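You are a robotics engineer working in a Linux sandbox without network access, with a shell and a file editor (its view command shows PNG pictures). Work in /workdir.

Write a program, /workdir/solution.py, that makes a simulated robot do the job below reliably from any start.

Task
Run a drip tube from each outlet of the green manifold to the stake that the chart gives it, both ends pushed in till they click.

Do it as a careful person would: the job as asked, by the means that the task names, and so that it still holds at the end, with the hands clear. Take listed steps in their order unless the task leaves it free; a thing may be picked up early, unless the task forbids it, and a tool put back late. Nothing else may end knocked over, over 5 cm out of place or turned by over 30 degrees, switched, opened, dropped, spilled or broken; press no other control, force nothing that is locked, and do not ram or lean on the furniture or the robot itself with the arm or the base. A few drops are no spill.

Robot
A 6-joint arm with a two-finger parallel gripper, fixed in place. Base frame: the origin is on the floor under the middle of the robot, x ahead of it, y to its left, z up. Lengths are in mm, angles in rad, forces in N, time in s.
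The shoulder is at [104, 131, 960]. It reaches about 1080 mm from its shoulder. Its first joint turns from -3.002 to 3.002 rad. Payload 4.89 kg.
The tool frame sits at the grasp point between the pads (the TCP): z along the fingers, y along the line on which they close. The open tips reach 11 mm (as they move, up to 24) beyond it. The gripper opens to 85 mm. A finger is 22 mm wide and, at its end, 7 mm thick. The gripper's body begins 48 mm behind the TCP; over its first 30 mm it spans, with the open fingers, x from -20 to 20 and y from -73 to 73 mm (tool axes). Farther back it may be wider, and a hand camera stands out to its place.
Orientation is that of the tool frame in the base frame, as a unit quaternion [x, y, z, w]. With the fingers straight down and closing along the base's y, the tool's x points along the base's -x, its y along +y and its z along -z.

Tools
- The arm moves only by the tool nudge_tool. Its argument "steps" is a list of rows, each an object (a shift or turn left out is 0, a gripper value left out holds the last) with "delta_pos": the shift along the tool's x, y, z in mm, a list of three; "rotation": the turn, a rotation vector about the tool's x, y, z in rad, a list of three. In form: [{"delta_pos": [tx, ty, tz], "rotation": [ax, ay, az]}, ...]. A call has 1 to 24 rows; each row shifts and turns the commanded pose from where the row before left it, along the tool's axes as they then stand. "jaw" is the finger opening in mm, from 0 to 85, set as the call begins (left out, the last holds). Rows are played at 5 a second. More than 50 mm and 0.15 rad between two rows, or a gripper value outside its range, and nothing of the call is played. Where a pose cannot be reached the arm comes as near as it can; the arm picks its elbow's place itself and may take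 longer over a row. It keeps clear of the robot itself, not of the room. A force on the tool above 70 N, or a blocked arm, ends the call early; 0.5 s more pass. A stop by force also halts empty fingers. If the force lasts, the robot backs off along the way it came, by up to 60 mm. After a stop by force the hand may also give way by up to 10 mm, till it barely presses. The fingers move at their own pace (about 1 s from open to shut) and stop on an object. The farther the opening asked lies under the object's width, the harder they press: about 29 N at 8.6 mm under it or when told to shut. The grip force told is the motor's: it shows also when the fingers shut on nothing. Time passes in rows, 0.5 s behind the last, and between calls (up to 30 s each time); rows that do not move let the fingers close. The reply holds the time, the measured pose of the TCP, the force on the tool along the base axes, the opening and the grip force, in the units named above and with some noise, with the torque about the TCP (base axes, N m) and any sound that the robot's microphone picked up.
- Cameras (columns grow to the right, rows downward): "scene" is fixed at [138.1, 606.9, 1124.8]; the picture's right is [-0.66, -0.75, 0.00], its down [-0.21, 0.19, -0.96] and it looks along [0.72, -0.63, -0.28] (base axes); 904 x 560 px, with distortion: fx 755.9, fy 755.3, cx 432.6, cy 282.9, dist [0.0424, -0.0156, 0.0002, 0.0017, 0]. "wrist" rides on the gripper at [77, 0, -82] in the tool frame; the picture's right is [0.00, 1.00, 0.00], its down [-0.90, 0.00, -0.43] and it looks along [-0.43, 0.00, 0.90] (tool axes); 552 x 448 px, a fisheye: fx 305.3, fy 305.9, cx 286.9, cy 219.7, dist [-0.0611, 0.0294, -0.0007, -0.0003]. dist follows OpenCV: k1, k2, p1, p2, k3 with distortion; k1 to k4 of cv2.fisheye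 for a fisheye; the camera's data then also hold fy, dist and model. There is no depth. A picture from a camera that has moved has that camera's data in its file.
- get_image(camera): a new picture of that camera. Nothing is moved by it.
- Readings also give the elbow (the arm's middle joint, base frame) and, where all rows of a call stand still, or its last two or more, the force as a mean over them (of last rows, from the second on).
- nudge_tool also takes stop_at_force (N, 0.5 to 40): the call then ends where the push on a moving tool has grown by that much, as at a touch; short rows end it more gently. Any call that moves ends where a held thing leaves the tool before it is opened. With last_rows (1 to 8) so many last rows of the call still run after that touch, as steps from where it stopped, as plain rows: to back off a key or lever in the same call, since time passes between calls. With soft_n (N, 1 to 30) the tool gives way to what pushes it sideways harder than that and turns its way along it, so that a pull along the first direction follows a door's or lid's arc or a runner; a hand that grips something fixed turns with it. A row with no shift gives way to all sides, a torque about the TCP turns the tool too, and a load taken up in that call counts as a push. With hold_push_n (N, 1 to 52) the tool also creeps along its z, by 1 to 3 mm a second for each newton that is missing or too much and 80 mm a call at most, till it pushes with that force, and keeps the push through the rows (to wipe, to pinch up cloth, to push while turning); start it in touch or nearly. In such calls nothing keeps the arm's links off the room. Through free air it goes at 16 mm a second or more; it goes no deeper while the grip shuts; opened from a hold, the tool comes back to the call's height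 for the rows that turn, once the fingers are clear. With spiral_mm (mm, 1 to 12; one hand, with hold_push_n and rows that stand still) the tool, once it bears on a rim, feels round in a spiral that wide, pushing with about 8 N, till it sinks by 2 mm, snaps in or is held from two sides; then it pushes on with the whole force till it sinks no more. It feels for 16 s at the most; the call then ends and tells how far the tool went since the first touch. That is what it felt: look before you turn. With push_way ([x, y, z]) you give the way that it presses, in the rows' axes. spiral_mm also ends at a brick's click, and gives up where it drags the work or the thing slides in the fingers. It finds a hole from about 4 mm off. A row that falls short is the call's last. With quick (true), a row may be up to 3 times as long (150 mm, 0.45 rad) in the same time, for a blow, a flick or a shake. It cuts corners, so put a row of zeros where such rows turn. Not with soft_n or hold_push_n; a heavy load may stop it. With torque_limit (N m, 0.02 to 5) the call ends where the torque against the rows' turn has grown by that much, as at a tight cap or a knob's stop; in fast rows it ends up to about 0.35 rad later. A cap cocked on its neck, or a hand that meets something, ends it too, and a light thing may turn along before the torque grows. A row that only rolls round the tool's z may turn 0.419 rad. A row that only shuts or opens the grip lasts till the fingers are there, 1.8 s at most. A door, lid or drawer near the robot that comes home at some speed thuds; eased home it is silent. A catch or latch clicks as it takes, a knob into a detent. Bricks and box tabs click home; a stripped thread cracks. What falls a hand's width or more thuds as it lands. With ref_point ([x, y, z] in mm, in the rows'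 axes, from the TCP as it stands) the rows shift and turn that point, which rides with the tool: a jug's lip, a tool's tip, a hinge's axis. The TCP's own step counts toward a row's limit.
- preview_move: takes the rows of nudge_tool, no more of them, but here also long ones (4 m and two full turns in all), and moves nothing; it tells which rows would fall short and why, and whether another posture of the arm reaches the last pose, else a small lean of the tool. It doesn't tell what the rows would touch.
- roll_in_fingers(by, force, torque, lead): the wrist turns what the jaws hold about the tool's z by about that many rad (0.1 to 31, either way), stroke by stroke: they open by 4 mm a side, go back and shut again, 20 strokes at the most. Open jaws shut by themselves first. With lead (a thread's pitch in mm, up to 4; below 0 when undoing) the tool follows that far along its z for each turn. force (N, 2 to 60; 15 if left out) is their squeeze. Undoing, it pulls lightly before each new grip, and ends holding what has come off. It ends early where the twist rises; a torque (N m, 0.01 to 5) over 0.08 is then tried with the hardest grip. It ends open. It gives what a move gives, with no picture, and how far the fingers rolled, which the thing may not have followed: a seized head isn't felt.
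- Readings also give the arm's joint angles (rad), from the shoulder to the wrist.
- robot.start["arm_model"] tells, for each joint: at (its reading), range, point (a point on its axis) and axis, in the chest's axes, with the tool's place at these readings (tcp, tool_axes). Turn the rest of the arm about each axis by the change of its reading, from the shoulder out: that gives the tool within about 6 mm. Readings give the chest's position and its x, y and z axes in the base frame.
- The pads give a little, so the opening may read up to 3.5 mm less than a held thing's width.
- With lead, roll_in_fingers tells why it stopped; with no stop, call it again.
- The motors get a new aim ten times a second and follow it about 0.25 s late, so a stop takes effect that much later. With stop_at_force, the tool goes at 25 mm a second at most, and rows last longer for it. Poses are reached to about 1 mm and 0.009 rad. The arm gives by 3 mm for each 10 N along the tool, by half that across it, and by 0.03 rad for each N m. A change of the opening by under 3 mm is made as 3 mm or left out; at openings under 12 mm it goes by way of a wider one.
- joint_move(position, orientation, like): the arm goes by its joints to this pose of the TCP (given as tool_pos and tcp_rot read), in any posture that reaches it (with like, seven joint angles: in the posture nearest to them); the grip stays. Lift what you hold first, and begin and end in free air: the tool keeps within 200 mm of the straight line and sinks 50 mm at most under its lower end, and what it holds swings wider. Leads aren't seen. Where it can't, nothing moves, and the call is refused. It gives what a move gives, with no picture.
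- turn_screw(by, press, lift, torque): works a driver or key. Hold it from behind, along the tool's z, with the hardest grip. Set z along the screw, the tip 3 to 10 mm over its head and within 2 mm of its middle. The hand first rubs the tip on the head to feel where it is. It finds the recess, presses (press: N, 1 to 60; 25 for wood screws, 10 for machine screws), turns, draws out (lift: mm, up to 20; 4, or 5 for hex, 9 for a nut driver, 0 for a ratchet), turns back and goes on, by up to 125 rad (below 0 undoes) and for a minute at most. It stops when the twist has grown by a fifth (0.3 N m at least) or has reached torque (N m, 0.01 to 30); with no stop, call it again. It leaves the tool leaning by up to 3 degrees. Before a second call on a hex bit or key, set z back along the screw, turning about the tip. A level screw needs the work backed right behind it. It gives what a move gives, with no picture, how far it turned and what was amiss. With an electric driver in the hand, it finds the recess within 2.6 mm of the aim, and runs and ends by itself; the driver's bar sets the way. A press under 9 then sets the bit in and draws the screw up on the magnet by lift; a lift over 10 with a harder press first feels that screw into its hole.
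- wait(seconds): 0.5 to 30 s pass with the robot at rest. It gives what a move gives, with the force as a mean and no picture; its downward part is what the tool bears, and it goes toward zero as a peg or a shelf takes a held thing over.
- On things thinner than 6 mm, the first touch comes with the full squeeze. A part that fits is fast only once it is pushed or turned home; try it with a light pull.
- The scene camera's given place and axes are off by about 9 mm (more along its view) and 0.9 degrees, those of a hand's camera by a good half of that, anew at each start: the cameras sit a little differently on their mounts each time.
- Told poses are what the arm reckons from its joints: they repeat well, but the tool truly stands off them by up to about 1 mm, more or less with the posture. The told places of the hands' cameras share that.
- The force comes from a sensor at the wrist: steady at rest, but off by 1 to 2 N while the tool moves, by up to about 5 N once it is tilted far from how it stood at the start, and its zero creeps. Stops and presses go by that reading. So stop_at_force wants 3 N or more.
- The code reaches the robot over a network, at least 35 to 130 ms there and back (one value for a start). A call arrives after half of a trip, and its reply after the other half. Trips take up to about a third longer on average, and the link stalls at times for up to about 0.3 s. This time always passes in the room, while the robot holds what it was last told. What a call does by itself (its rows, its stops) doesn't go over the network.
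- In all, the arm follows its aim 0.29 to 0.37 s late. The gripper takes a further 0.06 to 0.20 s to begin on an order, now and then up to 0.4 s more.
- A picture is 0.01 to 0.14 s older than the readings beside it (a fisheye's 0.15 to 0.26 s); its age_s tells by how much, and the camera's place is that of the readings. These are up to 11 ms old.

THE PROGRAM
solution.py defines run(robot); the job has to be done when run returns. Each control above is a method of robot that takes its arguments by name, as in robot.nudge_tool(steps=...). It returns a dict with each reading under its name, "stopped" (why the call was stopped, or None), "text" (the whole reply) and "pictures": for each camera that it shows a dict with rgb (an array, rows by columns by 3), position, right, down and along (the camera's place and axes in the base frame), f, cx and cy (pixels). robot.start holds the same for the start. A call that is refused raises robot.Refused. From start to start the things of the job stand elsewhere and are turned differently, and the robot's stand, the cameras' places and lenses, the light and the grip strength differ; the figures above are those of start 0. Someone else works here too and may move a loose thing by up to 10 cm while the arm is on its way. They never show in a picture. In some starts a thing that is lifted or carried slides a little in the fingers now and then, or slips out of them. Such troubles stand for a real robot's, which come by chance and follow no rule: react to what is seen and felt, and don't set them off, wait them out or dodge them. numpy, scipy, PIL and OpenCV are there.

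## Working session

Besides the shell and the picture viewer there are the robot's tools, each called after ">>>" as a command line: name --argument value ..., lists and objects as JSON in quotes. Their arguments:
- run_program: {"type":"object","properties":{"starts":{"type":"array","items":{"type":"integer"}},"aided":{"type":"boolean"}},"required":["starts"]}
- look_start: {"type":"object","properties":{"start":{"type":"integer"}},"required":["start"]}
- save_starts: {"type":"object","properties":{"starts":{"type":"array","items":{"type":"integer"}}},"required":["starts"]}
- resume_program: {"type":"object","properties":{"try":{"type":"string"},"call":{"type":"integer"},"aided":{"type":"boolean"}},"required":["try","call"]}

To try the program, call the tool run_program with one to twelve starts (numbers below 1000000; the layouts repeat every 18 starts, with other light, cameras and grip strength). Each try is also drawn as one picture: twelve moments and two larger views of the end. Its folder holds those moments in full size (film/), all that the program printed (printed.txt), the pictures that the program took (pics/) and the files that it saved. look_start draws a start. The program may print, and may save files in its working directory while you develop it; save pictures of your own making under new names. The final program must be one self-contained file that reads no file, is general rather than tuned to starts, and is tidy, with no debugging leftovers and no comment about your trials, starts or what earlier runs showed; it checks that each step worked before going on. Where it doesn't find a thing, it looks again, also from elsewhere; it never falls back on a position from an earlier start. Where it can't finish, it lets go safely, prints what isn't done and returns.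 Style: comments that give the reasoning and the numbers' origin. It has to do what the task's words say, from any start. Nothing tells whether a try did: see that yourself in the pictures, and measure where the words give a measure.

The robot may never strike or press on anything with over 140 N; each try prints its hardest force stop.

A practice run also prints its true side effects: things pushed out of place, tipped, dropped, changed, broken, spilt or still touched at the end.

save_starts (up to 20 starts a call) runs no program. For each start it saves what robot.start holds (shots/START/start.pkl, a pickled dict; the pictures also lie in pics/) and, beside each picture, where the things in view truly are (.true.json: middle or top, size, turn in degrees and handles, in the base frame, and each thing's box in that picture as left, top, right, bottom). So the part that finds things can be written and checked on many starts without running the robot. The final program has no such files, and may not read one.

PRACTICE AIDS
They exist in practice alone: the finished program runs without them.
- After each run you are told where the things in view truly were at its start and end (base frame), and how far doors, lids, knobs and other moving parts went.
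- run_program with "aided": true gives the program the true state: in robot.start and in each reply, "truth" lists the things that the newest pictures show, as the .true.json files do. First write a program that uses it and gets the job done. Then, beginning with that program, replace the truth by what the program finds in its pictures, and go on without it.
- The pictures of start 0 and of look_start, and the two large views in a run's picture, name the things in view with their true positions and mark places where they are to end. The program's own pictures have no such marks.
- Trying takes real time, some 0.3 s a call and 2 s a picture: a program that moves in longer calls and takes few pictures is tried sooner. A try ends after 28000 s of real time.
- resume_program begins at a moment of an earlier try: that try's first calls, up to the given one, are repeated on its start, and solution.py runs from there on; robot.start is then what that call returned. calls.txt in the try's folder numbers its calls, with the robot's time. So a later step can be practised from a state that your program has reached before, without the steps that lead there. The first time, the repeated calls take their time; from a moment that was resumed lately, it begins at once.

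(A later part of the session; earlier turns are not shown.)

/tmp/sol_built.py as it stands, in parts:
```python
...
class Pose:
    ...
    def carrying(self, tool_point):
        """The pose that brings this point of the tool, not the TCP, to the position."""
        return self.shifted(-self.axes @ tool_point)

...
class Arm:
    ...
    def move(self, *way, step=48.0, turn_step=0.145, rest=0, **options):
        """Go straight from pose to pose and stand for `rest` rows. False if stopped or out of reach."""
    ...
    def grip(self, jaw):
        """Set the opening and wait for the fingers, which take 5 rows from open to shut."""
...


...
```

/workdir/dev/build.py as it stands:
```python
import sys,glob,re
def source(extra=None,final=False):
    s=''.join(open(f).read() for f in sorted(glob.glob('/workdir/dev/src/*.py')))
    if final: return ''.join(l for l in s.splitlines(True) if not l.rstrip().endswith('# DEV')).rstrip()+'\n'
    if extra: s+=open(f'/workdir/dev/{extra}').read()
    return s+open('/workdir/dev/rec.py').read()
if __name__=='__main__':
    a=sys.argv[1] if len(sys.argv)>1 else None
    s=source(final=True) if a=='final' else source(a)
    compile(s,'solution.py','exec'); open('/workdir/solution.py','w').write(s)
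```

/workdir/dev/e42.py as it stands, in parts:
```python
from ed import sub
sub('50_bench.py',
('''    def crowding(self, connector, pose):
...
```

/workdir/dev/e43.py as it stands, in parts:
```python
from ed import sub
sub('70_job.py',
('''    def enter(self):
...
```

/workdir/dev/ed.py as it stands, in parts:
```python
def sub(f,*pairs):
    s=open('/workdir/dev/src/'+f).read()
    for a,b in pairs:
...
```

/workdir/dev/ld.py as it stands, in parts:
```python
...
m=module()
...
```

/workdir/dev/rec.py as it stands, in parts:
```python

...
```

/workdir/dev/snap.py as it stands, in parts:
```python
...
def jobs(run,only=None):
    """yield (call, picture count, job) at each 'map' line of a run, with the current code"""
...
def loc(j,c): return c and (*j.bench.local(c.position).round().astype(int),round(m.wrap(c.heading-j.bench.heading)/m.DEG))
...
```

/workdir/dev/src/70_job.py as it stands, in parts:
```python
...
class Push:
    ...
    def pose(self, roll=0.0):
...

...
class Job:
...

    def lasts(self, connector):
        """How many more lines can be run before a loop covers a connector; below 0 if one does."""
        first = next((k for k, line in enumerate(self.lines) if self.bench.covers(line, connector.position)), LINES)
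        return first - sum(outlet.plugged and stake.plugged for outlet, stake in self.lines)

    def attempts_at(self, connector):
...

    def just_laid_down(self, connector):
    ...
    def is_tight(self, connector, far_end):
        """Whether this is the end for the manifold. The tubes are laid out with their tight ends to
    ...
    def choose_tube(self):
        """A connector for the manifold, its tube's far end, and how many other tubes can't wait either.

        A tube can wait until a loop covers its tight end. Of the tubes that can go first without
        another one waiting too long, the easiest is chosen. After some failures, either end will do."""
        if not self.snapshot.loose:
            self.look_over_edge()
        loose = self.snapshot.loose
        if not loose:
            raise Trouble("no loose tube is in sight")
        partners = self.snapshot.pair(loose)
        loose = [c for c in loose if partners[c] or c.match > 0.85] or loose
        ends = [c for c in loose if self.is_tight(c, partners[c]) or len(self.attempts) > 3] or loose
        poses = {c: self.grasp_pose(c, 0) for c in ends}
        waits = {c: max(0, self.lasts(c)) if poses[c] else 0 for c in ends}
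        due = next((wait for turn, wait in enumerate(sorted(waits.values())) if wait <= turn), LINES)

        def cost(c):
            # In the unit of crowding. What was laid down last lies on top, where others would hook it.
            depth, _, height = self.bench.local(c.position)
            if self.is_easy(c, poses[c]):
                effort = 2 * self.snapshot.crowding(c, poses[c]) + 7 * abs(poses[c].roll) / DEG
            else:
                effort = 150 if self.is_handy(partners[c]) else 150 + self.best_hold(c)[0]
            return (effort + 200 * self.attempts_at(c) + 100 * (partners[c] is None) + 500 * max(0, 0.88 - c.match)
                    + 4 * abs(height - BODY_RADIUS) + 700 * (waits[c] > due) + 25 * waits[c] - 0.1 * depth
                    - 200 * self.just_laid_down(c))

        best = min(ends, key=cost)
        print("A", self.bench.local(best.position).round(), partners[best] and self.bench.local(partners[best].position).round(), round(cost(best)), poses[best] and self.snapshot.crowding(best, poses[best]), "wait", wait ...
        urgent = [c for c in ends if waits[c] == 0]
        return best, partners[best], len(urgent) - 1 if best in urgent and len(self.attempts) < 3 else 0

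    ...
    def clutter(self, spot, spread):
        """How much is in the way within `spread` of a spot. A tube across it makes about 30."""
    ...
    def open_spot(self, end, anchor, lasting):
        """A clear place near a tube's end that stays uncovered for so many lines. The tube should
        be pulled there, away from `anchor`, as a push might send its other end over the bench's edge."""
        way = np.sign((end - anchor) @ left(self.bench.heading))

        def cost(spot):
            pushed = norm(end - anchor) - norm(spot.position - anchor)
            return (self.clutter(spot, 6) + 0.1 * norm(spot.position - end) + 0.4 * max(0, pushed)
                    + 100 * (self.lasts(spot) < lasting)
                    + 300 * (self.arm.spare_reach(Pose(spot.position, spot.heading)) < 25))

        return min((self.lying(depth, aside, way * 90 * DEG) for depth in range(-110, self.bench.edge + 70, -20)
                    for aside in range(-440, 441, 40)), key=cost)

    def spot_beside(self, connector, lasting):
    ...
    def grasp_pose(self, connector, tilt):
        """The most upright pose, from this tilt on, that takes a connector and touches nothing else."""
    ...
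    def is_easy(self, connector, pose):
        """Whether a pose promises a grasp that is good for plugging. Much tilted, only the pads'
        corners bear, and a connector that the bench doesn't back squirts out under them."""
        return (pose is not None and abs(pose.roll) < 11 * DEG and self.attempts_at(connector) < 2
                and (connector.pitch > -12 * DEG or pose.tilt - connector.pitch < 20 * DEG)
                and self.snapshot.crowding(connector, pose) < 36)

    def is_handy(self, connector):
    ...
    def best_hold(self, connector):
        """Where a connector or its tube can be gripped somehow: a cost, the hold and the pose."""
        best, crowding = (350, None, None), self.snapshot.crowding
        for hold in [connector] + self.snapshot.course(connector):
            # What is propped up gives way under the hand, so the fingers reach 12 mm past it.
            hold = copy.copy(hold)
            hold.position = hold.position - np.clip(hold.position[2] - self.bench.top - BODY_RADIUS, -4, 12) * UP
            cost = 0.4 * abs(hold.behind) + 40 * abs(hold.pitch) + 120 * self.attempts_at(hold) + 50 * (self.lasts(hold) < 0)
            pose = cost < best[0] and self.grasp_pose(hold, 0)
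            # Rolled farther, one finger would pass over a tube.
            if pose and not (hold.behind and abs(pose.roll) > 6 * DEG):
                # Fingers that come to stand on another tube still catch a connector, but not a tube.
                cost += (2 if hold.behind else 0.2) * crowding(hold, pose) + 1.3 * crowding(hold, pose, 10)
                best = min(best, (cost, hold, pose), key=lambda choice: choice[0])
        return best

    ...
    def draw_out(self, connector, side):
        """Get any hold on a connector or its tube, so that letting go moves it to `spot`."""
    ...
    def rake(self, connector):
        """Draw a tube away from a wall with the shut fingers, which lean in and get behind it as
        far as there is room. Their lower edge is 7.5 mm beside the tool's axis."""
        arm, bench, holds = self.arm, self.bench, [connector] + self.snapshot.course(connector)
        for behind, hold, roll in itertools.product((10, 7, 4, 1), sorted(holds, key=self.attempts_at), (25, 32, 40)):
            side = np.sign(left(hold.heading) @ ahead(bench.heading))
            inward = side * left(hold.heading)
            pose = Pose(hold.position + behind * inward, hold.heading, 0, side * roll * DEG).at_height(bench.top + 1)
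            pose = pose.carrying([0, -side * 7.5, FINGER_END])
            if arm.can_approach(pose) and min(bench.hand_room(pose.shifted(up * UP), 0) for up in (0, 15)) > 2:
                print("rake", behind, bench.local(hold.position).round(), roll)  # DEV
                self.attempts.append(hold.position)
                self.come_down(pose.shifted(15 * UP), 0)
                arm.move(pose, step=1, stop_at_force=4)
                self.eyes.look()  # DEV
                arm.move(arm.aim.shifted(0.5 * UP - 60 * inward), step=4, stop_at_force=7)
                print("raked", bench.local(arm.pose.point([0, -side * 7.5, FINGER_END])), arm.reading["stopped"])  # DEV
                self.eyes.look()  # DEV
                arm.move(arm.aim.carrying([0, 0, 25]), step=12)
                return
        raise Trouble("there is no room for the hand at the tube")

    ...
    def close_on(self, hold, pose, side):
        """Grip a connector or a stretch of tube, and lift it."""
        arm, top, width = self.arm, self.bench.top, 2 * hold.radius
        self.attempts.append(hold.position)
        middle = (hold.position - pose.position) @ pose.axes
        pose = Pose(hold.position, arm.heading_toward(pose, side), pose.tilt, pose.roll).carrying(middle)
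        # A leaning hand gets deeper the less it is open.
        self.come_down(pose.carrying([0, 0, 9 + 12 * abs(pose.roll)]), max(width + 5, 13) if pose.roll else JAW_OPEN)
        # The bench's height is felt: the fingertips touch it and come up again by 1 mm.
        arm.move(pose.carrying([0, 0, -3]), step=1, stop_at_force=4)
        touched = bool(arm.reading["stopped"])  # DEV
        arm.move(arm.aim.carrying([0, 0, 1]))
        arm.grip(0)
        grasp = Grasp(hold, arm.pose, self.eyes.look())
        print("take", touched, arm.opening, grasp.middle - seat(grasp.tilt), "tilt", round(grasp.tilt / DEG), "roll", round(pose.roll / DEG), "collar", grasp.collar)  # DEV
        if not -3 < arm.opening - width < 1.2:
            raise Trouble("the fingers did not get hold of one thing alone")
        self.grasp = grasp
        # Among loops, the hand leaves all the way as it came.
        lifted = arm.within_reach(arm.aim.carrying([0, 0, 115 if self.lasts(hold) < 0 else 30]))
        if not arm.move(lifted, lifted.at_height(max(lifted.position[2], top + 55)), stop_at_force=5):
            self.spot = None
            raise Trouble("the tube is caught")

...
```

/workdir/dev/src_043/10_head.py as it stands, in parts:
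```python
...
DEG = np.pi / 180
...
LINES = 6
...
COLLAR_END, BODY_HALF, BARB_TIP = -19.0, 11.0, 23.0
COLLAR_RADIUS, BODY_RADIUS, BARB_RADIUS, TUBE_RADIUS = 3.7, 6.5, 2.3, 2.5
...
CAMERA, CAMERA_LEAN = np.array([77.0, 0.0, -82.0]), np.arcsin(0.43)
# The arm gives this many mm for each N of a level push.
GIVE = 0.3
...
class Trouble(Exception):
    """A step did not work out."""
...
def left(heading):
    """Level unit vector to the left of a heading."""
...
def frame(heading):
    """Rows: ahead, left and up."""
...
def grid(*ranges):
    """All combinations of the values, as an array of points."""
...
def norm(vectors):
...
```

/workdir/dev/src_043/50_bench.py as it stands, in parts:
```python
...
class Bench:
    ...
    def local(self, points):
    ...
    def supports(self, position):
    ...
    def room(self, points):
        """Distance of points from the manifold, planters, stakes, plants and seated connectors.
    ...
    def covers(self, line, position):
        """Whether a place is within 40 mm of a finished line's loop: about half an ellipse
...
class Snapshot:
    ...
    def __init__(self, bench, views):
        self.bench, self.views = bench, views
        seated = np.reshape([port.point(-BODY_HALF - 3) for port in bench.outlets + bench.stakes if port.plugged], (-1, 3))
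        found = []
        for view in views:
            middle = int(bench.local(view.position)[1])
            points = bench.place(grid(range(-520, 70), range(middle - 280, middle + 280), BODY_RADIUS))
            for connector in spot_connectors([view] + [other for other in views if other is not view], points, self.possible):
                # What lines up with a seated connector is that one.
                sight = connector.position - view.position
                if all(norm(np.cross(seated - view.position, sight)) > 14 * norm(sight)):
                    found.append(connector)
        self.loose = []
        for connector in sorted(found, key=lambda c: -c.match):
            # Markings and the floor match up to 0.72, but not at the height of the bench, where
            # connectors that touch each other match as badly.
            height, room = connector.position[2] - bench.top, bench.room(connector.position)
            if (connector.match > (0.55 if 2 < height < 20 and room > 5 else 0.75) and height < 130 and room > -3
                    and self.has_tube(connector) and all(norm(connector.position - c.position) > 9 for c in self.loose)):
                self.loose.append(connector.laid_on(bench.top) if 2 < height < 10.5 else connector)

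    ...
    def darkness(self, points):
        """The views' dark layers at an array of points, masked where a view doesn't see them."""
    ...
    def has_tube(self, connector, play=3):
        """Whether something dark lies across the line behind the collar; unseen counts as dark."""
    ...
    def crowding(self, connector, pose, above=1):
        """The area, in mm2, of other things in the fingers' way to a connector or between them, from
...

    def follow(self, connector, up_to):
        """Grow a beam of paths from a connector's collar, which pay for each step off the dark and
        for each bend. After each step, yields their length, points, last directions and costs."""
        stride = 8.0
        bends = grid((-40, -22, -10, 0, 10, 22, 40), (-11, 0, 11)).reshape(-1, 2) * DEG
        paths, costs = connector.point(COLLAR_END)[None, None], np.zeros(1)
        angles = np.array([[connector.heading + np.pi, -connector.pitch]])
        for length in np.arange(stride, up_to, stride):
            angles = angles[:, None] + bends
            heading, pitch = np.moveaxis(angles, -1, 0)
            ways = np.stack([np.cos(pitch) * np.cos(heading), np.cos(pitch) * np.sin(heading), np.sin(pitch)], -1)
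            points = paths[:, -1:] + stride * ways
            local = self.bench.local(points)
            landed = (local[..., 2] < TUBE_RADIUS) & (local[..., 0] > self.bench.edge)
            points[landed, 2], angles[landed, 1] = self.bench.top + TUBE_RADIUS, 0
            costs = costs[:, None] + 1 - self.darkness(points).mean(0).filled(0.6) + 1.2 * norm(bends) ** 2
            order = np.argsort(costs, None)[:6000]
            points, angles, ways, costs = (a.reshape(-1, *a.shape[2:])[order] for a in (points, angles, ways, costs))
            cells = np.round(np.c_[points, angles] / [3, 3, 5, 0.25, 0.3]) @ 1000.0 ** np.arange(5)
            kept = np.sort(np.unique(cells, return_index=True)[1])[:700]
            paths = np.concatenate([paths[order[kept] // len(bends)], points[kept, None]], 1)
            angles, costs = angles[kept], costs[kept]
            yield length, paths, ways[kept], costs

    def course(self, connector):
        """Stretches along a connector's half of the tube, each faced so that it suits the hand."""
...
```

View /tmp/o.png

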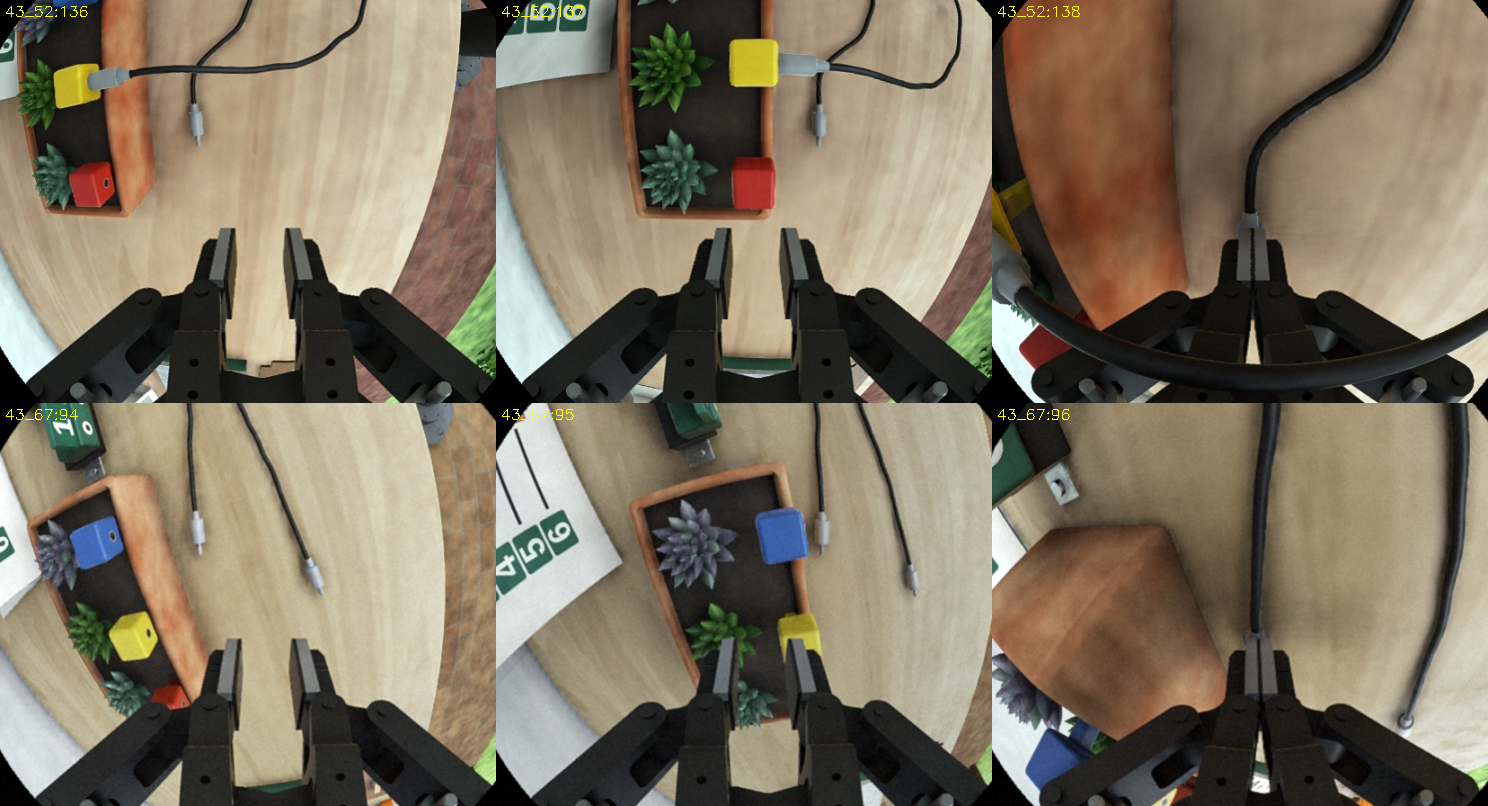

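```bash
cd /workdir/dev; cat > e44.py <<'E'
from ed import sub
sub('50_bench.py',
('''    def follow(self, connector, up_to):
''','''    def flanked(self, connector):
        """Whether another tube runs so close that the fingers might pinch it under the body and lift
        it too. That shows along the barb, which unlike the body casts next to no shadow."""
        beside = grid(np.arange(BODY_HALF + 4, BARB_TIP + 1), range(-12, 13), TUBE_RADIUS - BODY_RADIUS)
        return self.darkness(connector.position + beside @ frame(connector.heading)).mean(0).filled(0).max(1).min() > 0.5

    def follow(self, connector, up_to):
'''),
('''            height, room = connector.position[2] - bench.top, bench.room(connector.position)
            if (connector.match > (0.55 if 2 < height < 20 and room > 5 else 0.75) and height < 130 and room > -3
                    and self.has_tube(connector) and all(norm(connector.position - c.position) > 9 for c in self.loose)):
''','''            (depth, _, height), room = bench.local(connector.position), bench.room(connector.position)
            lying = 2 < height < 20 and room > 5 and depth > bench.edge - 20
            if (connector.match > (0.55 if lying else 0.75) and height < 130 and room > -3
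                    and self.has_tube(connector) and all(norm(connector.position - c.position) > 9 for c in self.loose)):
'''))
sub('70_job.py',
('''    def lasts(self, connector):
        """How many more lines can be run before a loop covers a connector; below 0 if one does."""
        first = next((k for k, line in enumerate(self.lines) if self.bench.covers(line, connector.position)), LINES)
        return first - sum(outlet.plugged and stake.plugged for outlet, stake in self.lines)
''','''    def lines_run(self):
        return sum(outlet.plugged and stake.plugged for outlet, stake in self.lines)

    def lasts(self, connector):
        """How many more lines can be run before a loop covers a connector; below 0 if one does."""
        first = next((k for k, line in enumerate(self.lines) if self.bench.covers(line, connector.position)), LINES)
        return first - self.lines_run()

    def can_wait(self, connector, pose):
        """For how many lines a tight end can be left. A hand that leans needs all the left side free of loops."""
        last = 0 if pose is None else LINES // 2 if abs(pose.roll) > EASY_ROLL else LINES
        return max(0, min(self.lasts(connector), last - self.lines_run()))
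'''),
('''        A tube can wait until a loop covers its tight end. Of the tubes that can go first without
        another one waiting too long, the easiest is chosen. After some failures, either end will do."""
''','''        Of the tubes that can go first without another one waiting too long, the easiest is chosen.
        After some failures any tube will do, and either end of it."""
'''),
('''        ends = [c for c in loose if self.is_tight(c, partners[c]) or len(self.attempts) > 3] or loose
        poses = {c: self.grasp_pose(c, 0) for c in ends}
        waits = {c: max(0, self.lasts(c)) if poses[c] else 0 for c in ends}
        due = next((wait for turn, wait in enumerate(sorted(waits.values())) if wait <= turn), LINES)
''','''        tight = [c for c in loose if self.is_tight(c, partners[c])]
        choosy = bool(tight) and len(self.attempts) < 5
        poses = {c: self.grasp_pose(c, 0) for c in (tight if choosy else loose)}
        waits = {c: self.can_wait(c, pose) for c, pose in poses.items()}
        due = next((wait for turn, wait in enumerate(sorted(waits.values())) if choosy and wait <= turn), LINES)
'''),
('''                    - 200 * self.just_laid_down(c))

        best = min(ends, key=cost)
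''','''                    + 250 * (c not in tight) - 200 * (choosy and self.just_laid_down(c)))

        best = min(poses, key=cost)
'''),
('''        urgent = [c for c in ends if waits[c] == 0]''','''        urgent = [c for c, wait in waits.items() if wait == 0]'''),
('''        return (pose is not None and abs(pose.roll) < 11 * DEG and self.attempts_at(connector) < 2
''','''        return (pose is not None and abs(pose.roll) < EASY_ROLL and self.attempts_at(connector) < 2
'''),
('''                and self.snapshot.crowding(connector, pose) < 36)''','''                and self.snapshot.crowding(connector, pose) < 36 and not self.snapshot.flanked(connector))'''),
('''                cost += (2 if hold.behind else 0.2) * crowding(hold, pose) + 1.3 * crowding(hold, pose, 10)
''','''                cost += 3 * crowding(hold, pose) if hold.behind else 2 * max(0, crowding(hold, pose, 10) - 50)
'''),
('''            return (self.clutter(spot, 6) + 0.1 * norm(spot.position - end) + 0.4 * max(0, pushed)
''','''            return (self.clutter(spot, 6) + 0.1 * abs(norm(spot.position - end) - 60) + 0.4 * max(0, pushed)
'''),
('''        """A clear place near a tube's end that stays uncovered for so many lines. The tube should
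        be pulled there, away from `anchor`, as a push might send its other end over the bench's edge."""''',
'''        """A clear place some 60 mm from a tube's end that stays uncovered for so many lines. The tube should
        be pulled there, away from `anchor`, as a push might send its other end over the bench's edge."""'''),
('''        arm, bench, holds = self.arm, self.bench, [connector] + self.snapshot.course(connector)
''','''        arm, bench = self.arm, self.bench
        holds = [hold for hold in [connector] + self.snapshot.course(connector) if bench.supports(hold.position)]
'''),
('''        arm.move(arm.aim.carrying([0, 0, 1]))
        arm.grip(0)
''','''        arm.move(arm.aim.carrying([0, 0, 1]))
        # Above the thing's middle, the fingers would ride up on it and wedge it against the bench.
        if (pose.position - arm.pose.position) @ pose.axes[:, 2] > BODY_RADIUS + 0.5:
            raise Trouble("the hand was stopped on its way down")
        arm.grip(0)
'''))
sub('10_head.py',
('''# The arm gives this many''','''# Rolled sideways by more than this, one pad barely reaches a lying connector's middle.
EASY_ROLL = 11 * DEG
# The arm gives this many'''))
E
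python3 e44.py; python3 build.py; cat > t_choice.py <<'E'
from snap import *
class Stop(Exception): pass
for a in sys.argv[1:]:
    run,cs=a.split(':'); cs=list(map(int,cs.split(',')))
    for c,p,j in jobs(run,lambda k,c,j:any(abs(c-x)<4 for x in cs)):
        b=j.bench; print('==',run,c,end=' '); con,far,r=j.choose_tube(); j.spot=j.spot_beside(con,r)
        def close_on(hold,pose,side): print('   hold',round(pose.tilt/m.DEG),round(pose.roll/m.DEG),'spot',loc(j,j.spot)); raise Stop
        def come_down(pose,jaw): raise Stop
        j.close_on=close_on; j.come_down=come_down
        print('   flanked',[loc(j,x) for x in j.snapshot.loose if j.snapshot.flanked(x)],'far handy',j.is_handy(far))
        if r or not j.is_easy(con,j.grasp_pose(con,0)):
            try: print('   rivals',r,end=' '); j.draw_out(con,1)
            except (Stop,m.Trouble) as e: print(e,end='')
E
python3 t_choice.py 43_71:45,72,193,318,451,478 41_49:365,539 41_53:629,659 42_36:45 41_44:45 2>&1 | cut -c1-220
```

```text
== 43_71 45 A [  0. 194.   6.] [ -99. -245.    6.] 257 None wait 0 [0, 3, 3, 4, 4, 5]
   flanked [(-172, 133, 6, 115)] far handy False
   rivals 0 draw 107 147 [-37.  53.   6.]
   hold 24 -5 spot (-130, 200, 6, 90)
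== 43_71 72 A [-163.  252.    6.] [-186. -205.    6.] 116 0 wait 4 [3, 3, 3, 4, 4, 5]
   flanked [(-97, -130, 6, -65), (-172, 132, 6, 115)] far handy True
== 43_71 193 A [-169.  134.    6.] [-181. -308.    6.] 67 0 wait 2 [2, 2, 2, 4, 5]
   flanked [(-107, -133, 6, -79)] far handy True
== 43_71 318 A [-70. 185.   6.] [-111. -268.    6.] 48 8 wait 1 [1, 1, 3, 4]
   flanked [(-93, 146, 6, 77), (-108, -133, 6, -78), (-161, -256, 6, -76)] far handy False
== 43_71 451 A [-94. 146.   6.] [-168. -304.    6.] 159 52 wait 0 [0, 2, 3]
   flanked [(-94, 146, 6, 75), (-146, -130, 6, -105), (-162, -258, 6, -76)] far handy False
   rivals 0 draw 0 0 [-94. 146.   6.]
   hold 4 0 spot (-150, 160, 6, 90)
== 43_71 478 A [-135.  157.    6.] [-169. -298.   13.] -37 24 wait 0 [0, 2, 3]
   flanked [(-135, 157, 6, 77), (-139, -124, 6, -86), (-162, -257, 6, -76)] far handy False
   rivals 0 draw 0 0 [-135.  157.    6.]
   hold 4 0 spot (-190, 160, 6, 90)
== 41_49 365 A [-97. 199.   6.] [-117. -257.    6.] 185 112 wait 1 [1, 2, 2, 4]
   flanked [] far handy False
   rivals 0 draw 0 0 [-97. 199.   6.]
   hold 4 0 spot (-170, 200, 6, 90)
== 41_49 537 A [-97. 200.   6.] [-117. -257.    6.] 160 108 wait 0 [0, 1, 1]
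   flanked [] far handy False
   rivals 0 draw 0 0 [-97. 200.   6.]
   hold 4 0 spot (-150, 200, 6, 90)
== 41_53 627 A [-81. 215.   6.] [-134. -239.    6.] 208 164 wait 0 [0, 1]
   flanked [(-134, -239, 6, -94)] far handy False
   rivals 0 draw 50 0 [-81. 215.   6.]
   hold 4 -5 spot (-130, 240, 6, 90)
== 41_53 657 A [-102.  217.    6.] [-134. -240.    6.] -40 56 wait 0 [0, 1]
   flanked [(-102, 217, 6, 86)] far handy False
   rivals 0 draw 0 0 [-102.  217.    6.]
   hold 4 0 spot (-150, 240, 6, 90)
== 42_36 45 A [-60. 265.   6.] [ -62. -194.    6.] 106 0 wait 4 [3, 3, 4, 4, 6, 6]
   flanked [(-119, 191, 6, 85)] far handy False
== 41_44 45 A [-77. 170.   6.] [ -82. -283.    6.] 83 0 wait 3 [3, 3, 3, 4, 5, 6]
   flanked [(-47, 120, 6, 81)] far handy False
```

```bash
cd /workdir/dev; python3 build.py; rm -rf src_044; cp -r src src_044; grep -c flanked ../solution.py; ls ../runs | tail -2
```

```text
2
043_start67
043_start71
```

>>> run_program --starts '[89,107,85,70,79,82,62,83]'

```text
start 89: the program ran to its end; ended at 2576 s after 1032 calls; force stops 0; side effects: none; picture: runs/044_start89/film.png
truly, at the start (base frame, mm): drip tube middle [742.0, 141.0, 744.0]; tube connector middle [687.0, 366.0, 746.0], turned 16.0 degrees; tube connector middle [801.0, -82.0, 746.0], turned -157.0 degrees; drip tube middle [645.0, 52.0, 743.0]; tube connector middle [637.0, 281.0, 746.0], turned 4.0 degrees; tube connector middle [662.0, -179.0, 746.0], turned 161.0 degrees; drip tube middle [690.0, -55.0, 743.0]; tube connector middle [639.0, 163.0, 746.0], turned 34.0 degrees; tube connector middle [678.0, -281.0, 746.0], turned -1.0 degrees; drip tube middle [684.0, 38.0, 746.0]; tube connector middle [553.0, 227.0, 746.0], turned 38.0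 degrees; tube connector middle [821.0, -148.0, 746.0], turned -139.0 degrees; drip tube middle [763.0, 17.0, 743.0]; tube connector middle [807.0, 241.0, 746.0], turned 163.0 degrees; tube connector middle [759.0, -207.0, 746.0], turned 86.0 degrees; drip tube middle [733.0, -14.0, 746.0]
truly, at the end (base frame, mm): drip tube middle [697.0, 225.0, 792.0]; tube connector middle [809.0, 99.0, 779.0], turned -74.0 degrees; tube connector middle [786.0, 366.0, 842.0], turned 94.0 degrees; drip tube middle [722.0, -57.0, 776.0]; tube connector middle [814.0, 63.0, 779.0], turned -64.0 degrees; tube connector middle [835.0, -147.0, 841.0], turned -104.0 degrees; drip tube middle [726.0, -126.0, 785.0]; tube connector middle [821.0, -8.0, 779.0], turned -68.0 degrees; tube connector middle [842.0, -219.0, 841.0], turned -163.0 degrees; drip tube middle [732.0, -177.0, 798.0]; tube connector middle [824.0, -44.0, 779.0], turned 96.0 degrees; tube connector middle [848.0, -290.0, 841.0], turned 96.0 degrees; drip tube middle [707.0, 123.0, 779.0]; tube connector middle [817.0, 27.0, 779.0], turned 107.0 degrees; tube connector middle [809.0, 224.0, 841.0], turned -69.0 degrees; drip tube middle [690.0, 205.0, 783.0]

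start 107: the program ran to its end; ended at 3466 s after 1322 calls; force stops 0; side effects: none; picture: runs/044_start107/film.png
truly, at the start (base frame, mm): drip tube middle [742.0, 141.0, 744.0]; tube connector middle [687.0, 366.0, 746.0], turned 16.0 degrees; tube connector middle [801.0, -82.0, 746.0], turned -157.0 degrees; drip tube middle [645.0, 52.0, 743.0]; tube connector middle [637.0, 281.0, 746.0], turned 86.0 degrees; tube connector middle [662.0, -179.0, 746.0], turned 146.0 degrees; drip tube middle [690.0, -55.0, 743.0]; tube connector middle [639.0, 162.0, 746.0], turned 35.0 degrees; tube connector middle [679.0, -281.0, 746.0], turned 0.0 degrees; drip tube middle [702.0, 46.0, 745.0]; tube connector middle [611.0, 258.0, 746.0], turned -99.0 degrees; tube connector middle [817.0, -150.0, 746.0], turned 3.0 degrees; drip tube middle [763.0, 17.0, 743.0]; tube connector middle [807.0, 241.0, 746.0], turned 160.0 degrees; tube connector middle [756.0, -208.0, 746.0], turned 57.0 degrees; drip tube middle [733.0, -15.0, 746.0]
truly, at the end (base frame, mm): drip tube middle [708.0, 128.0, 782.0]; tube connector middle [818.0, 27.0, 780.0], turned -86.0 degrees; tube connector middle [809.0, 223.0, 841.0], turned -86.0 degrees; drip tube middle [781.0, -199.0, 835.0]; tube connector middle [825.0, -45.0, 780.0], turned -91.0 degrees; tube connector middle [844.0, -288.0, 841.0], turned -87.0 degrees; drip tube middle [721.0, -117.0, 812.0]; tube connector middle [821.0, -8.0, 780.0], turned 96.0 degrees; tube connector middle [839.0, -216.0, 841.0], turned 97.0 degrees; drip tube middle [689.0, 209.0, 784.0]; tube connector middle [807.0, 135.0, 779.0], turned 50.0 degrees; tube connector middle [796.0, 294.0, 841.0], turned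 107.0 degrees; drip tube middle [766.0, -83.0, 810.0]; tube connector middle [814.0, 63.0, 779.0], turned -74.0 degrees; tube connector middle [843.0, -240.0, 757.0], turned -18.0 degrees; drip tube middle [668.0, -59.0, 777.0]

start 85: the program ran to its end; ended at 2704 s after 1126 calls; force stops 0; side effects: none; picture: runs/044_start85/film.png
truly, at the start (base frame, mm): drip tube middle [512.0, 293.0, 739.0]; tube connector middle [317.0, 412.0, 741.0], turned -112.0 degrees; tube connector middle [674.0, 132.0, 741.0], turned 40.0 degrees; drip tube middle [394.0, 493.0, 738.0]; tube connector middle [281.0, 690.0, 741.0], turned 36.0 degrees; tube connector middle [453.0, 276.0, 741.0], turned -162.0 degrees; drip tube middle [634.0, 410.0, 738.0]; tube connector middle [496.0, 595.0, 741.0], turned 84.0 degrees; tube connector middle [771.0, 223.0, 741.0], turned 170.0 degrees; drip tube middle [438.0, 517.0, 738.0]; tube connector middle [292.0, 697.0, 741.0], turned 50.0 degrees; tube connector middle [581.0, 337.0, 741.0], turned 139.0 degrees; drip tube middle [516.0, 447.0, 738.0]; tube connector middle [370.0, 626.0, 741.0], turned -144.0 degrees; tube connector middle [664.0, 273.0, 741.0], turned 15.0 degrees; drip tube middle [515.0, 488.0, 738.0]
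truly, at the end (base frame, mm): drip tube middle [584.0, 336.0, 779.0]; tube connector middle [606.0, 491.0, 774.0], turned 129.0 degrees; tube connector middle [731.0, 311.0, 836.0], turned 129.0 degrees; drip tube middle [360.0, 620.0, 795.0]; tube connector middle [534.0, 573.0, 774.0], turned -48.0 degrees; tube connector middle [339.0, 785.0, 836.0], turned -102.0 degrees; drip tube middle [547.0, 387.0, 770.0]; tube connector middle [558.0, 545.0, 774.0], turned 128.0 degrees; tube connector middle [687.0, 368.0, 836.0], turned 139.0 degrees; drip tube middle [356.0, 598.0, 781.0]; tube connector middle [511.0, 600.0, 774.0], turned -164.0 degrees; tube connector middle [379.0, 725.0, 836.0], turned -49.0 degrees; drip tube middle [419.0, 533.0, 771.0]; tube connector middle [581.0, 518.0, 774.0], turned 127.0 degrees; tube connector middle [420.0, 666.0, 836.0], turned 131.0 degrees; drip tube middle [620.0, 296.0, 789.0]

start 70: the program ran to its end; ended at 2238 s after 889 calls; force stops 0; side effects: none; picture: runs/044_start70/film.png
truly, at the start (base frame, mm): drip tube middle [568.0, 39.0, 735.0]; tube connector middle [558.0, 269.0, 738.0], turned 179.0 degrees; tube connector middle [542.0, -189.0, 738.0], turned 147.0 degrees; drip tube middle [616.0, 67.0, 735.0]; tube connector middle [613.0, 297.0, 738.0], turned 107.0 degrees; tube connector middle [610.0, -163.0, 738.0], turned 173.0 degrees; drip tube middle [702.0, -46.0, 735.0]; tube connector middle [704.0, 185.0, 738.0], turned 180.0 degrees; tube connector middle [698.0, -277.0, 738.0], turned 28.0 degrees; drip tube middle [745.0, 192.0, 735.0]; tube connector middle [753.0, 423.0, 738.0], turned 27.0 degrees; tube connector middle [736.0, -39.0, 738.0], turned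 53.0 degrees; drip tube middle [755.0, -64.0, 735.0]; tube connector middle [800.0, 163.0, 738.0], turned 29.0 degrees; tube connector middle [713.0, -291.0, 738.0], turned 71.0 degrees; drip tube middle [767.0, 120.0, 737.0]
truly, at the end (base frame, mm): drip tube middle [726.0, 234.0, 784.0]; tube connector middle [810.0, 86.0, 772.0], turned 74.0 degrees; tube connector middle [835.0, 367.0, 834.0], turned 98.0 degrees; drip tube middle [698.0, -181.0, 787.0]; tube connector middle [807.0, -58.0, 772.0], turned 85.0 degrees; tube connector middle [796.0, -306.0, 834.0], turned -92.0 degrees; drip tube middle [697.0, -61.0, 767.0]; tube connector middle [810.0, 50.0, 772.0], turned -21.0 degrees; tube connector middle [789.0, -163.0, 834.0], turned -96.0 degrees; drip tube middle [693.0, -133.0, 777.0]; tube connector middle [807.0, -22.0, 772.0], turned -68.0 degrees; tube connector middle [792.0, -235.0, 834.0], turned -93.0 degrees; drip tube middle [716.0, 213.0, 774.0]; tube connector middle [812.0, 122.0, 772.0], turned 84.0 degrees; tube connector middle [839.0, 295.0, 834.0], turned 99.0 degrees; drip tube middle [723.0, 137.0, 771.0]

start 79: the program ran to its end; ended at 1897 s after 795 calls; force stops 0; side effects: none; picture: runs/044_start79/film.png
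truly, at the start (base frame, mm): drip tube middle [617.0, 22.0, 737.0]; tube connector middle [645.0, 249.0, 740.0], turned 118.0 degrees; tube connector middle [634.0, -207.0, 740.0], turned -179.0 degrees; drip tube middle [681.0, 197.0, 737.0]; tube connector middle [636.0, 419.0, 740.0], turned 153.0 degrees; tube connector middle [656.0, -28.0, 740.0], turned 154.0 degrees; drip tube middle [755.0, 81.0, 737.0]; tube connector middle [732.0, 311.0, 740.0], turned 126.0 degrees; tube connector middle [777.0, -149.0, 740.0], turned 93.0 degrees; drip tube middle [746.0, 216.0, 739.0]; tube connector middle [681.0, 437.0, 740.0], turned 15.0 degrees; tube connector middle [795.0, -5.0, 740.0], turned -156.0 degrees; drip tube middle [842.0, -1.0, 737.0]; tube connector middle [845.0, 230.0, 740.0], turned 85.0 degrees; tube connector middle [809.0, -228.0, 740.0], turned 2.0 degrees; drip tube middle [829.0, 196.0, 737.0]
truly, at the end (base frame, mm): drip tube middle [762.0, 322.0, 778.0]; tube connector middle [873.0, 227.0, 773.0], turned 42.0 degrees; tube connector middle [871.0, 409.0, 835.0], turned 95.0 degrees; drip tube middle [779.0, 339.0, 791.0]; tube connector middle [874.0, 191.0, 774.0], turned 26.0 degrees; tube connector middle [874.0, 481.0, 835.0], turned 91.0 degrees; drip tube middle [771.0, -79.0, 790.0]; tube connector middle [878.0, 47.0, 774.0], turned -63.0 degrees; tube connector middle [876.0, -193.0, 835.0], turned -87.0 degrees; drip tube middle [765.0, -18.0, 777.0]; tube connector middle [877.0, 83.0, 773.0], turned -85.0 degrees; tube connector middle [869.0, -121.0, 835.0], turned -89.0 degrees; drip tube middle [770.0, 230.0, 771.0]; tube connector middle [876.0, 119.0, 774.0], turned 73.0 degrees; tube connector middle [867.0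, 337.0, 835.0], turned 93.0 degrees; drip tube middle [766.0, 42.0, 769.0]

start 82: the program ran to its end; ended at 3639 s after 1386 calls; force stops 0; side effects: none; picture: runs/044_start82/film.png
truly, at the start (base frame, mm): drip tube middle [601.0, -50.0, 747.0]; tube connector middle [546.0, 165.0, 749.0], turned -149.0 degrees; tube connector middle [566.0, -272.0, 749.0], turned -19.0 degrees; drip tube middle [587.0, 126.0, 747.0]; tube connector middle [651.0, 348.0, 749.0], turned -20.0 degrees; tube connector middle [530.0, -95.0, 749.0], turned 174.0 degrees; drip tube middle [638.0, -11.0, 747.0]; tube connector middle [676.0, 203.0, 749.0], turned 6.0 degrees; tube connector middle [510.0, -190.0, 749.0], turned 144.0 degrees; drip tube middle [707.0, 162.0, 746.0]; tube connector middle [766.0, 379.0, 749.0], turned -25.0 degrees; tube connector middle [672.0, -64.0, 749.0], turned 174.0 degrees; drip tube middle [706.0, -16.0, 745.0]; tube connector middle [745.0, 211.0, 749.0], turned 130.0 degrees; tube connector middle [694.0, -246.0, 749.0], turned 12.0 degrees; drip tube middle [761.0, 31.0, 746.0]
truly, at the end (base frame, mm): drip tube middle [677.0, 260.0, 793.0]; tube connector middle [789.0, 146.0, 782.0], turned 94.0 degrees; tube connector middle [772.0, 331.0, 844.0], turned -89.0 degrees; drip tube middle [674.0, -99.0, 785.0]; tube connector middle [784.0, 3.0, 782.0], turned -80.0 degrees; tube connector middle [777.0, -209.0, 844.0], turned -101.0 degrees; drip tube middle [690.0, 258.0, 803.0]; tube connector middle [788.0, 111.0, 782.0], turned 87.0 degrees; tube connector middle [781.0, 402.0, 844.0], turned 84.0 degrees; drip tube middle [679.0, 143.0, 777.0]; tube connector middle [785.0, 38.0, 782.0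], turned -90.0 degrees; tube connector middle [765.0, 258.0, 844.0], turned 91.0 degrees; drip tube middle [681.0, -37.0, 777.0]; tube connector middle [787.0, 74.0, 782.0], turned 83.0 degrees; tube connector middle [780.0, -137.0, 844.0], turned -128.0 degrees; drip tube middle [677.0, -164.0, 798.0]

start 62: the program ran to its end; ended at 2321 s after 936 calls; force stops 0; side effects: none; picture: runs/044_start62/film.png
truly, at the start (base frame, mm): drip tube middle [750.0, -10.0, 745.0]; tube connector middle [759.0, 221.0, 748.0], turned 138.0 degrees; tube connector middle [741.0, -241.0, 748.0], turned 134.0 degrees; drip tube middle [631.0, 262.0, 745.0]; tube connector middle [718.0, 474.0, 748.0], turned 154.0 degrees; tube connector middle [584.0, 38.0, 748.0], turned 18.0 degrees; drip tube middle [678.0, -48.0, 745.0]; tube connector middle [680.0, 183.0, 748.0], turned 87.0 degrees; tube connector middle [676.0, -279.0, 748.0], turned 158.0 degrees; drip tube middle [726.0, 196.0, 745.0]; tube connector middle [737.0, 427.0, 748.0], turned 26.0 degrees; tube connector middle [713.0, -34.0, 748.0], turned 126.0 degrees; drip tube middle [763.0, 41.0, 747.0]; tube connector middle [725.0, 268.0, 749.0], turned -14.0 degrees; tube connector middle [756.0, -187.0, 748.0], turned 167.0 degrees; drip tube middle [774.0, 121.0, 745.0]
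truly, at the end (base frame, mm): drip tube middle [706.0, 192.0, 780.0]; tube connector middle [809.0, 85.0, 782.0], turned 85.0 degrees; tube connector middle [812.0, 299.0, 843.0], turned 106.0 degrees; drip tube middle [699.0, 296.0, 795.0]; tube connector middle [801.0, 157.0, 782.0], turned 79.0 degrees; tube connector middle [791.0, 441.0, 843.0], turned 103.0 degrees; drip tube middle [711.0, -73.0, 786.0]; tube connector middle [813.0, 49.0, 782.0], turned -48.0 degrees; tube connector middle [819.0, -165.0, 843.0], turned -86.0 degrees; drip tube middle [720.0, -125.0, 797.0]; tube connector middle [815.0, 13.0, 782.0], turned 61.0 degrees; tube connector middle [831.0, -236.0, 843.0], turned -86.0 degrees; drip tube middle [706.0, -7.0, 777.0]; tube connector middle [805.0, 121.0, 782.0], turned -80.0 degrees; tube connector middle [808.0, -94.0, 843.0], turned -88.0 degrees; drip tube middle [690.0, 276.0, 784.0]

start 83: the program ran to its end; ended at 2329 s after 906 calls; force stops 0; side effects: none; picture: runs/044_start83/film.png
truly, at the start (base frame, mm): drip tube middle [661.0, 103.0, 736.0]; tube connector middle [621.0, 329.0, 739.0], turned -170.0 degrees; tube connector middle [655.0, -125.0, 739.0], turned 2.0 degrees; drip tube middle [699.0, 99.0, 736.0]; tube connector middle [719.0, 327.0, 739.0], turned 9.0 degrees; tube connector middle [674.0, -129.0, 739.0], turned 3.0 degrees; drip tube middle [729.0, -48.0, 736.0]; tube connector middle [731.0, 181.0, 739.0], turned -11.0 degrees; tube connector middle [764.0, -275.0, 739.0], turned -168.0 degrees; drip tube middle [771.0, 101.0, 738.0]; tube connector middle [818.0, 325.0, 740.0], turned -110.0 degrees; tube connector middle [737.0, -121.0, 739.0], turned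 19.0 degrees; drip tube middle [828.0, 38.0, 736.0]; tube connector middle [805.0, 268.0, 739.0], turned 47.0 degrees; tube connector middle [855.0, -191.0, 739.0], turned 121.0 degrees; drip tube middle [830.0, 153.0, 737.0]
truly, at the end (base frame, mm): drip tube middle [773.0, 272.0, 786.0]; tube connector middle [888.0, 139.0, 772.0], turned 76.0 degrees; tube connector middle [850.0, 420.0, 835.0], turned 95.0 degrees; drip tube middle [757.0, 257.0, 782.0]; tube connector middle [886.0, 175.0, 773.0], turned 10.0 degrees; tube connector middle [853.0, 348.0, 834.0], turned 98.0 degrees; drip tube middle [785.0, -91.0, 778.0]; tube connector middle [893.0, 31.0, 773.0], turned -77.0 degrees; tube connector middle [887.0, -186.0, 834.0], turned -83.0 degrees; drip tube middle [794.0, -138.0, 790.0]; tube connector middle [895.0, -5.0, 773.0], turned 20.0 degrees; tube connector middle [901.0, -257.0, 834.0], turned -83.0 degrees; drip tube middle [771.0, 167.0, 769.0]; tube connector middle [891.0, 67.0, 773.0], turned 86.0 degrees; tube connector middle [856.0, 276.0, 834.0], turned 99.0 degrees; drip tube middle [782.0, -18.0, 767.0]
```

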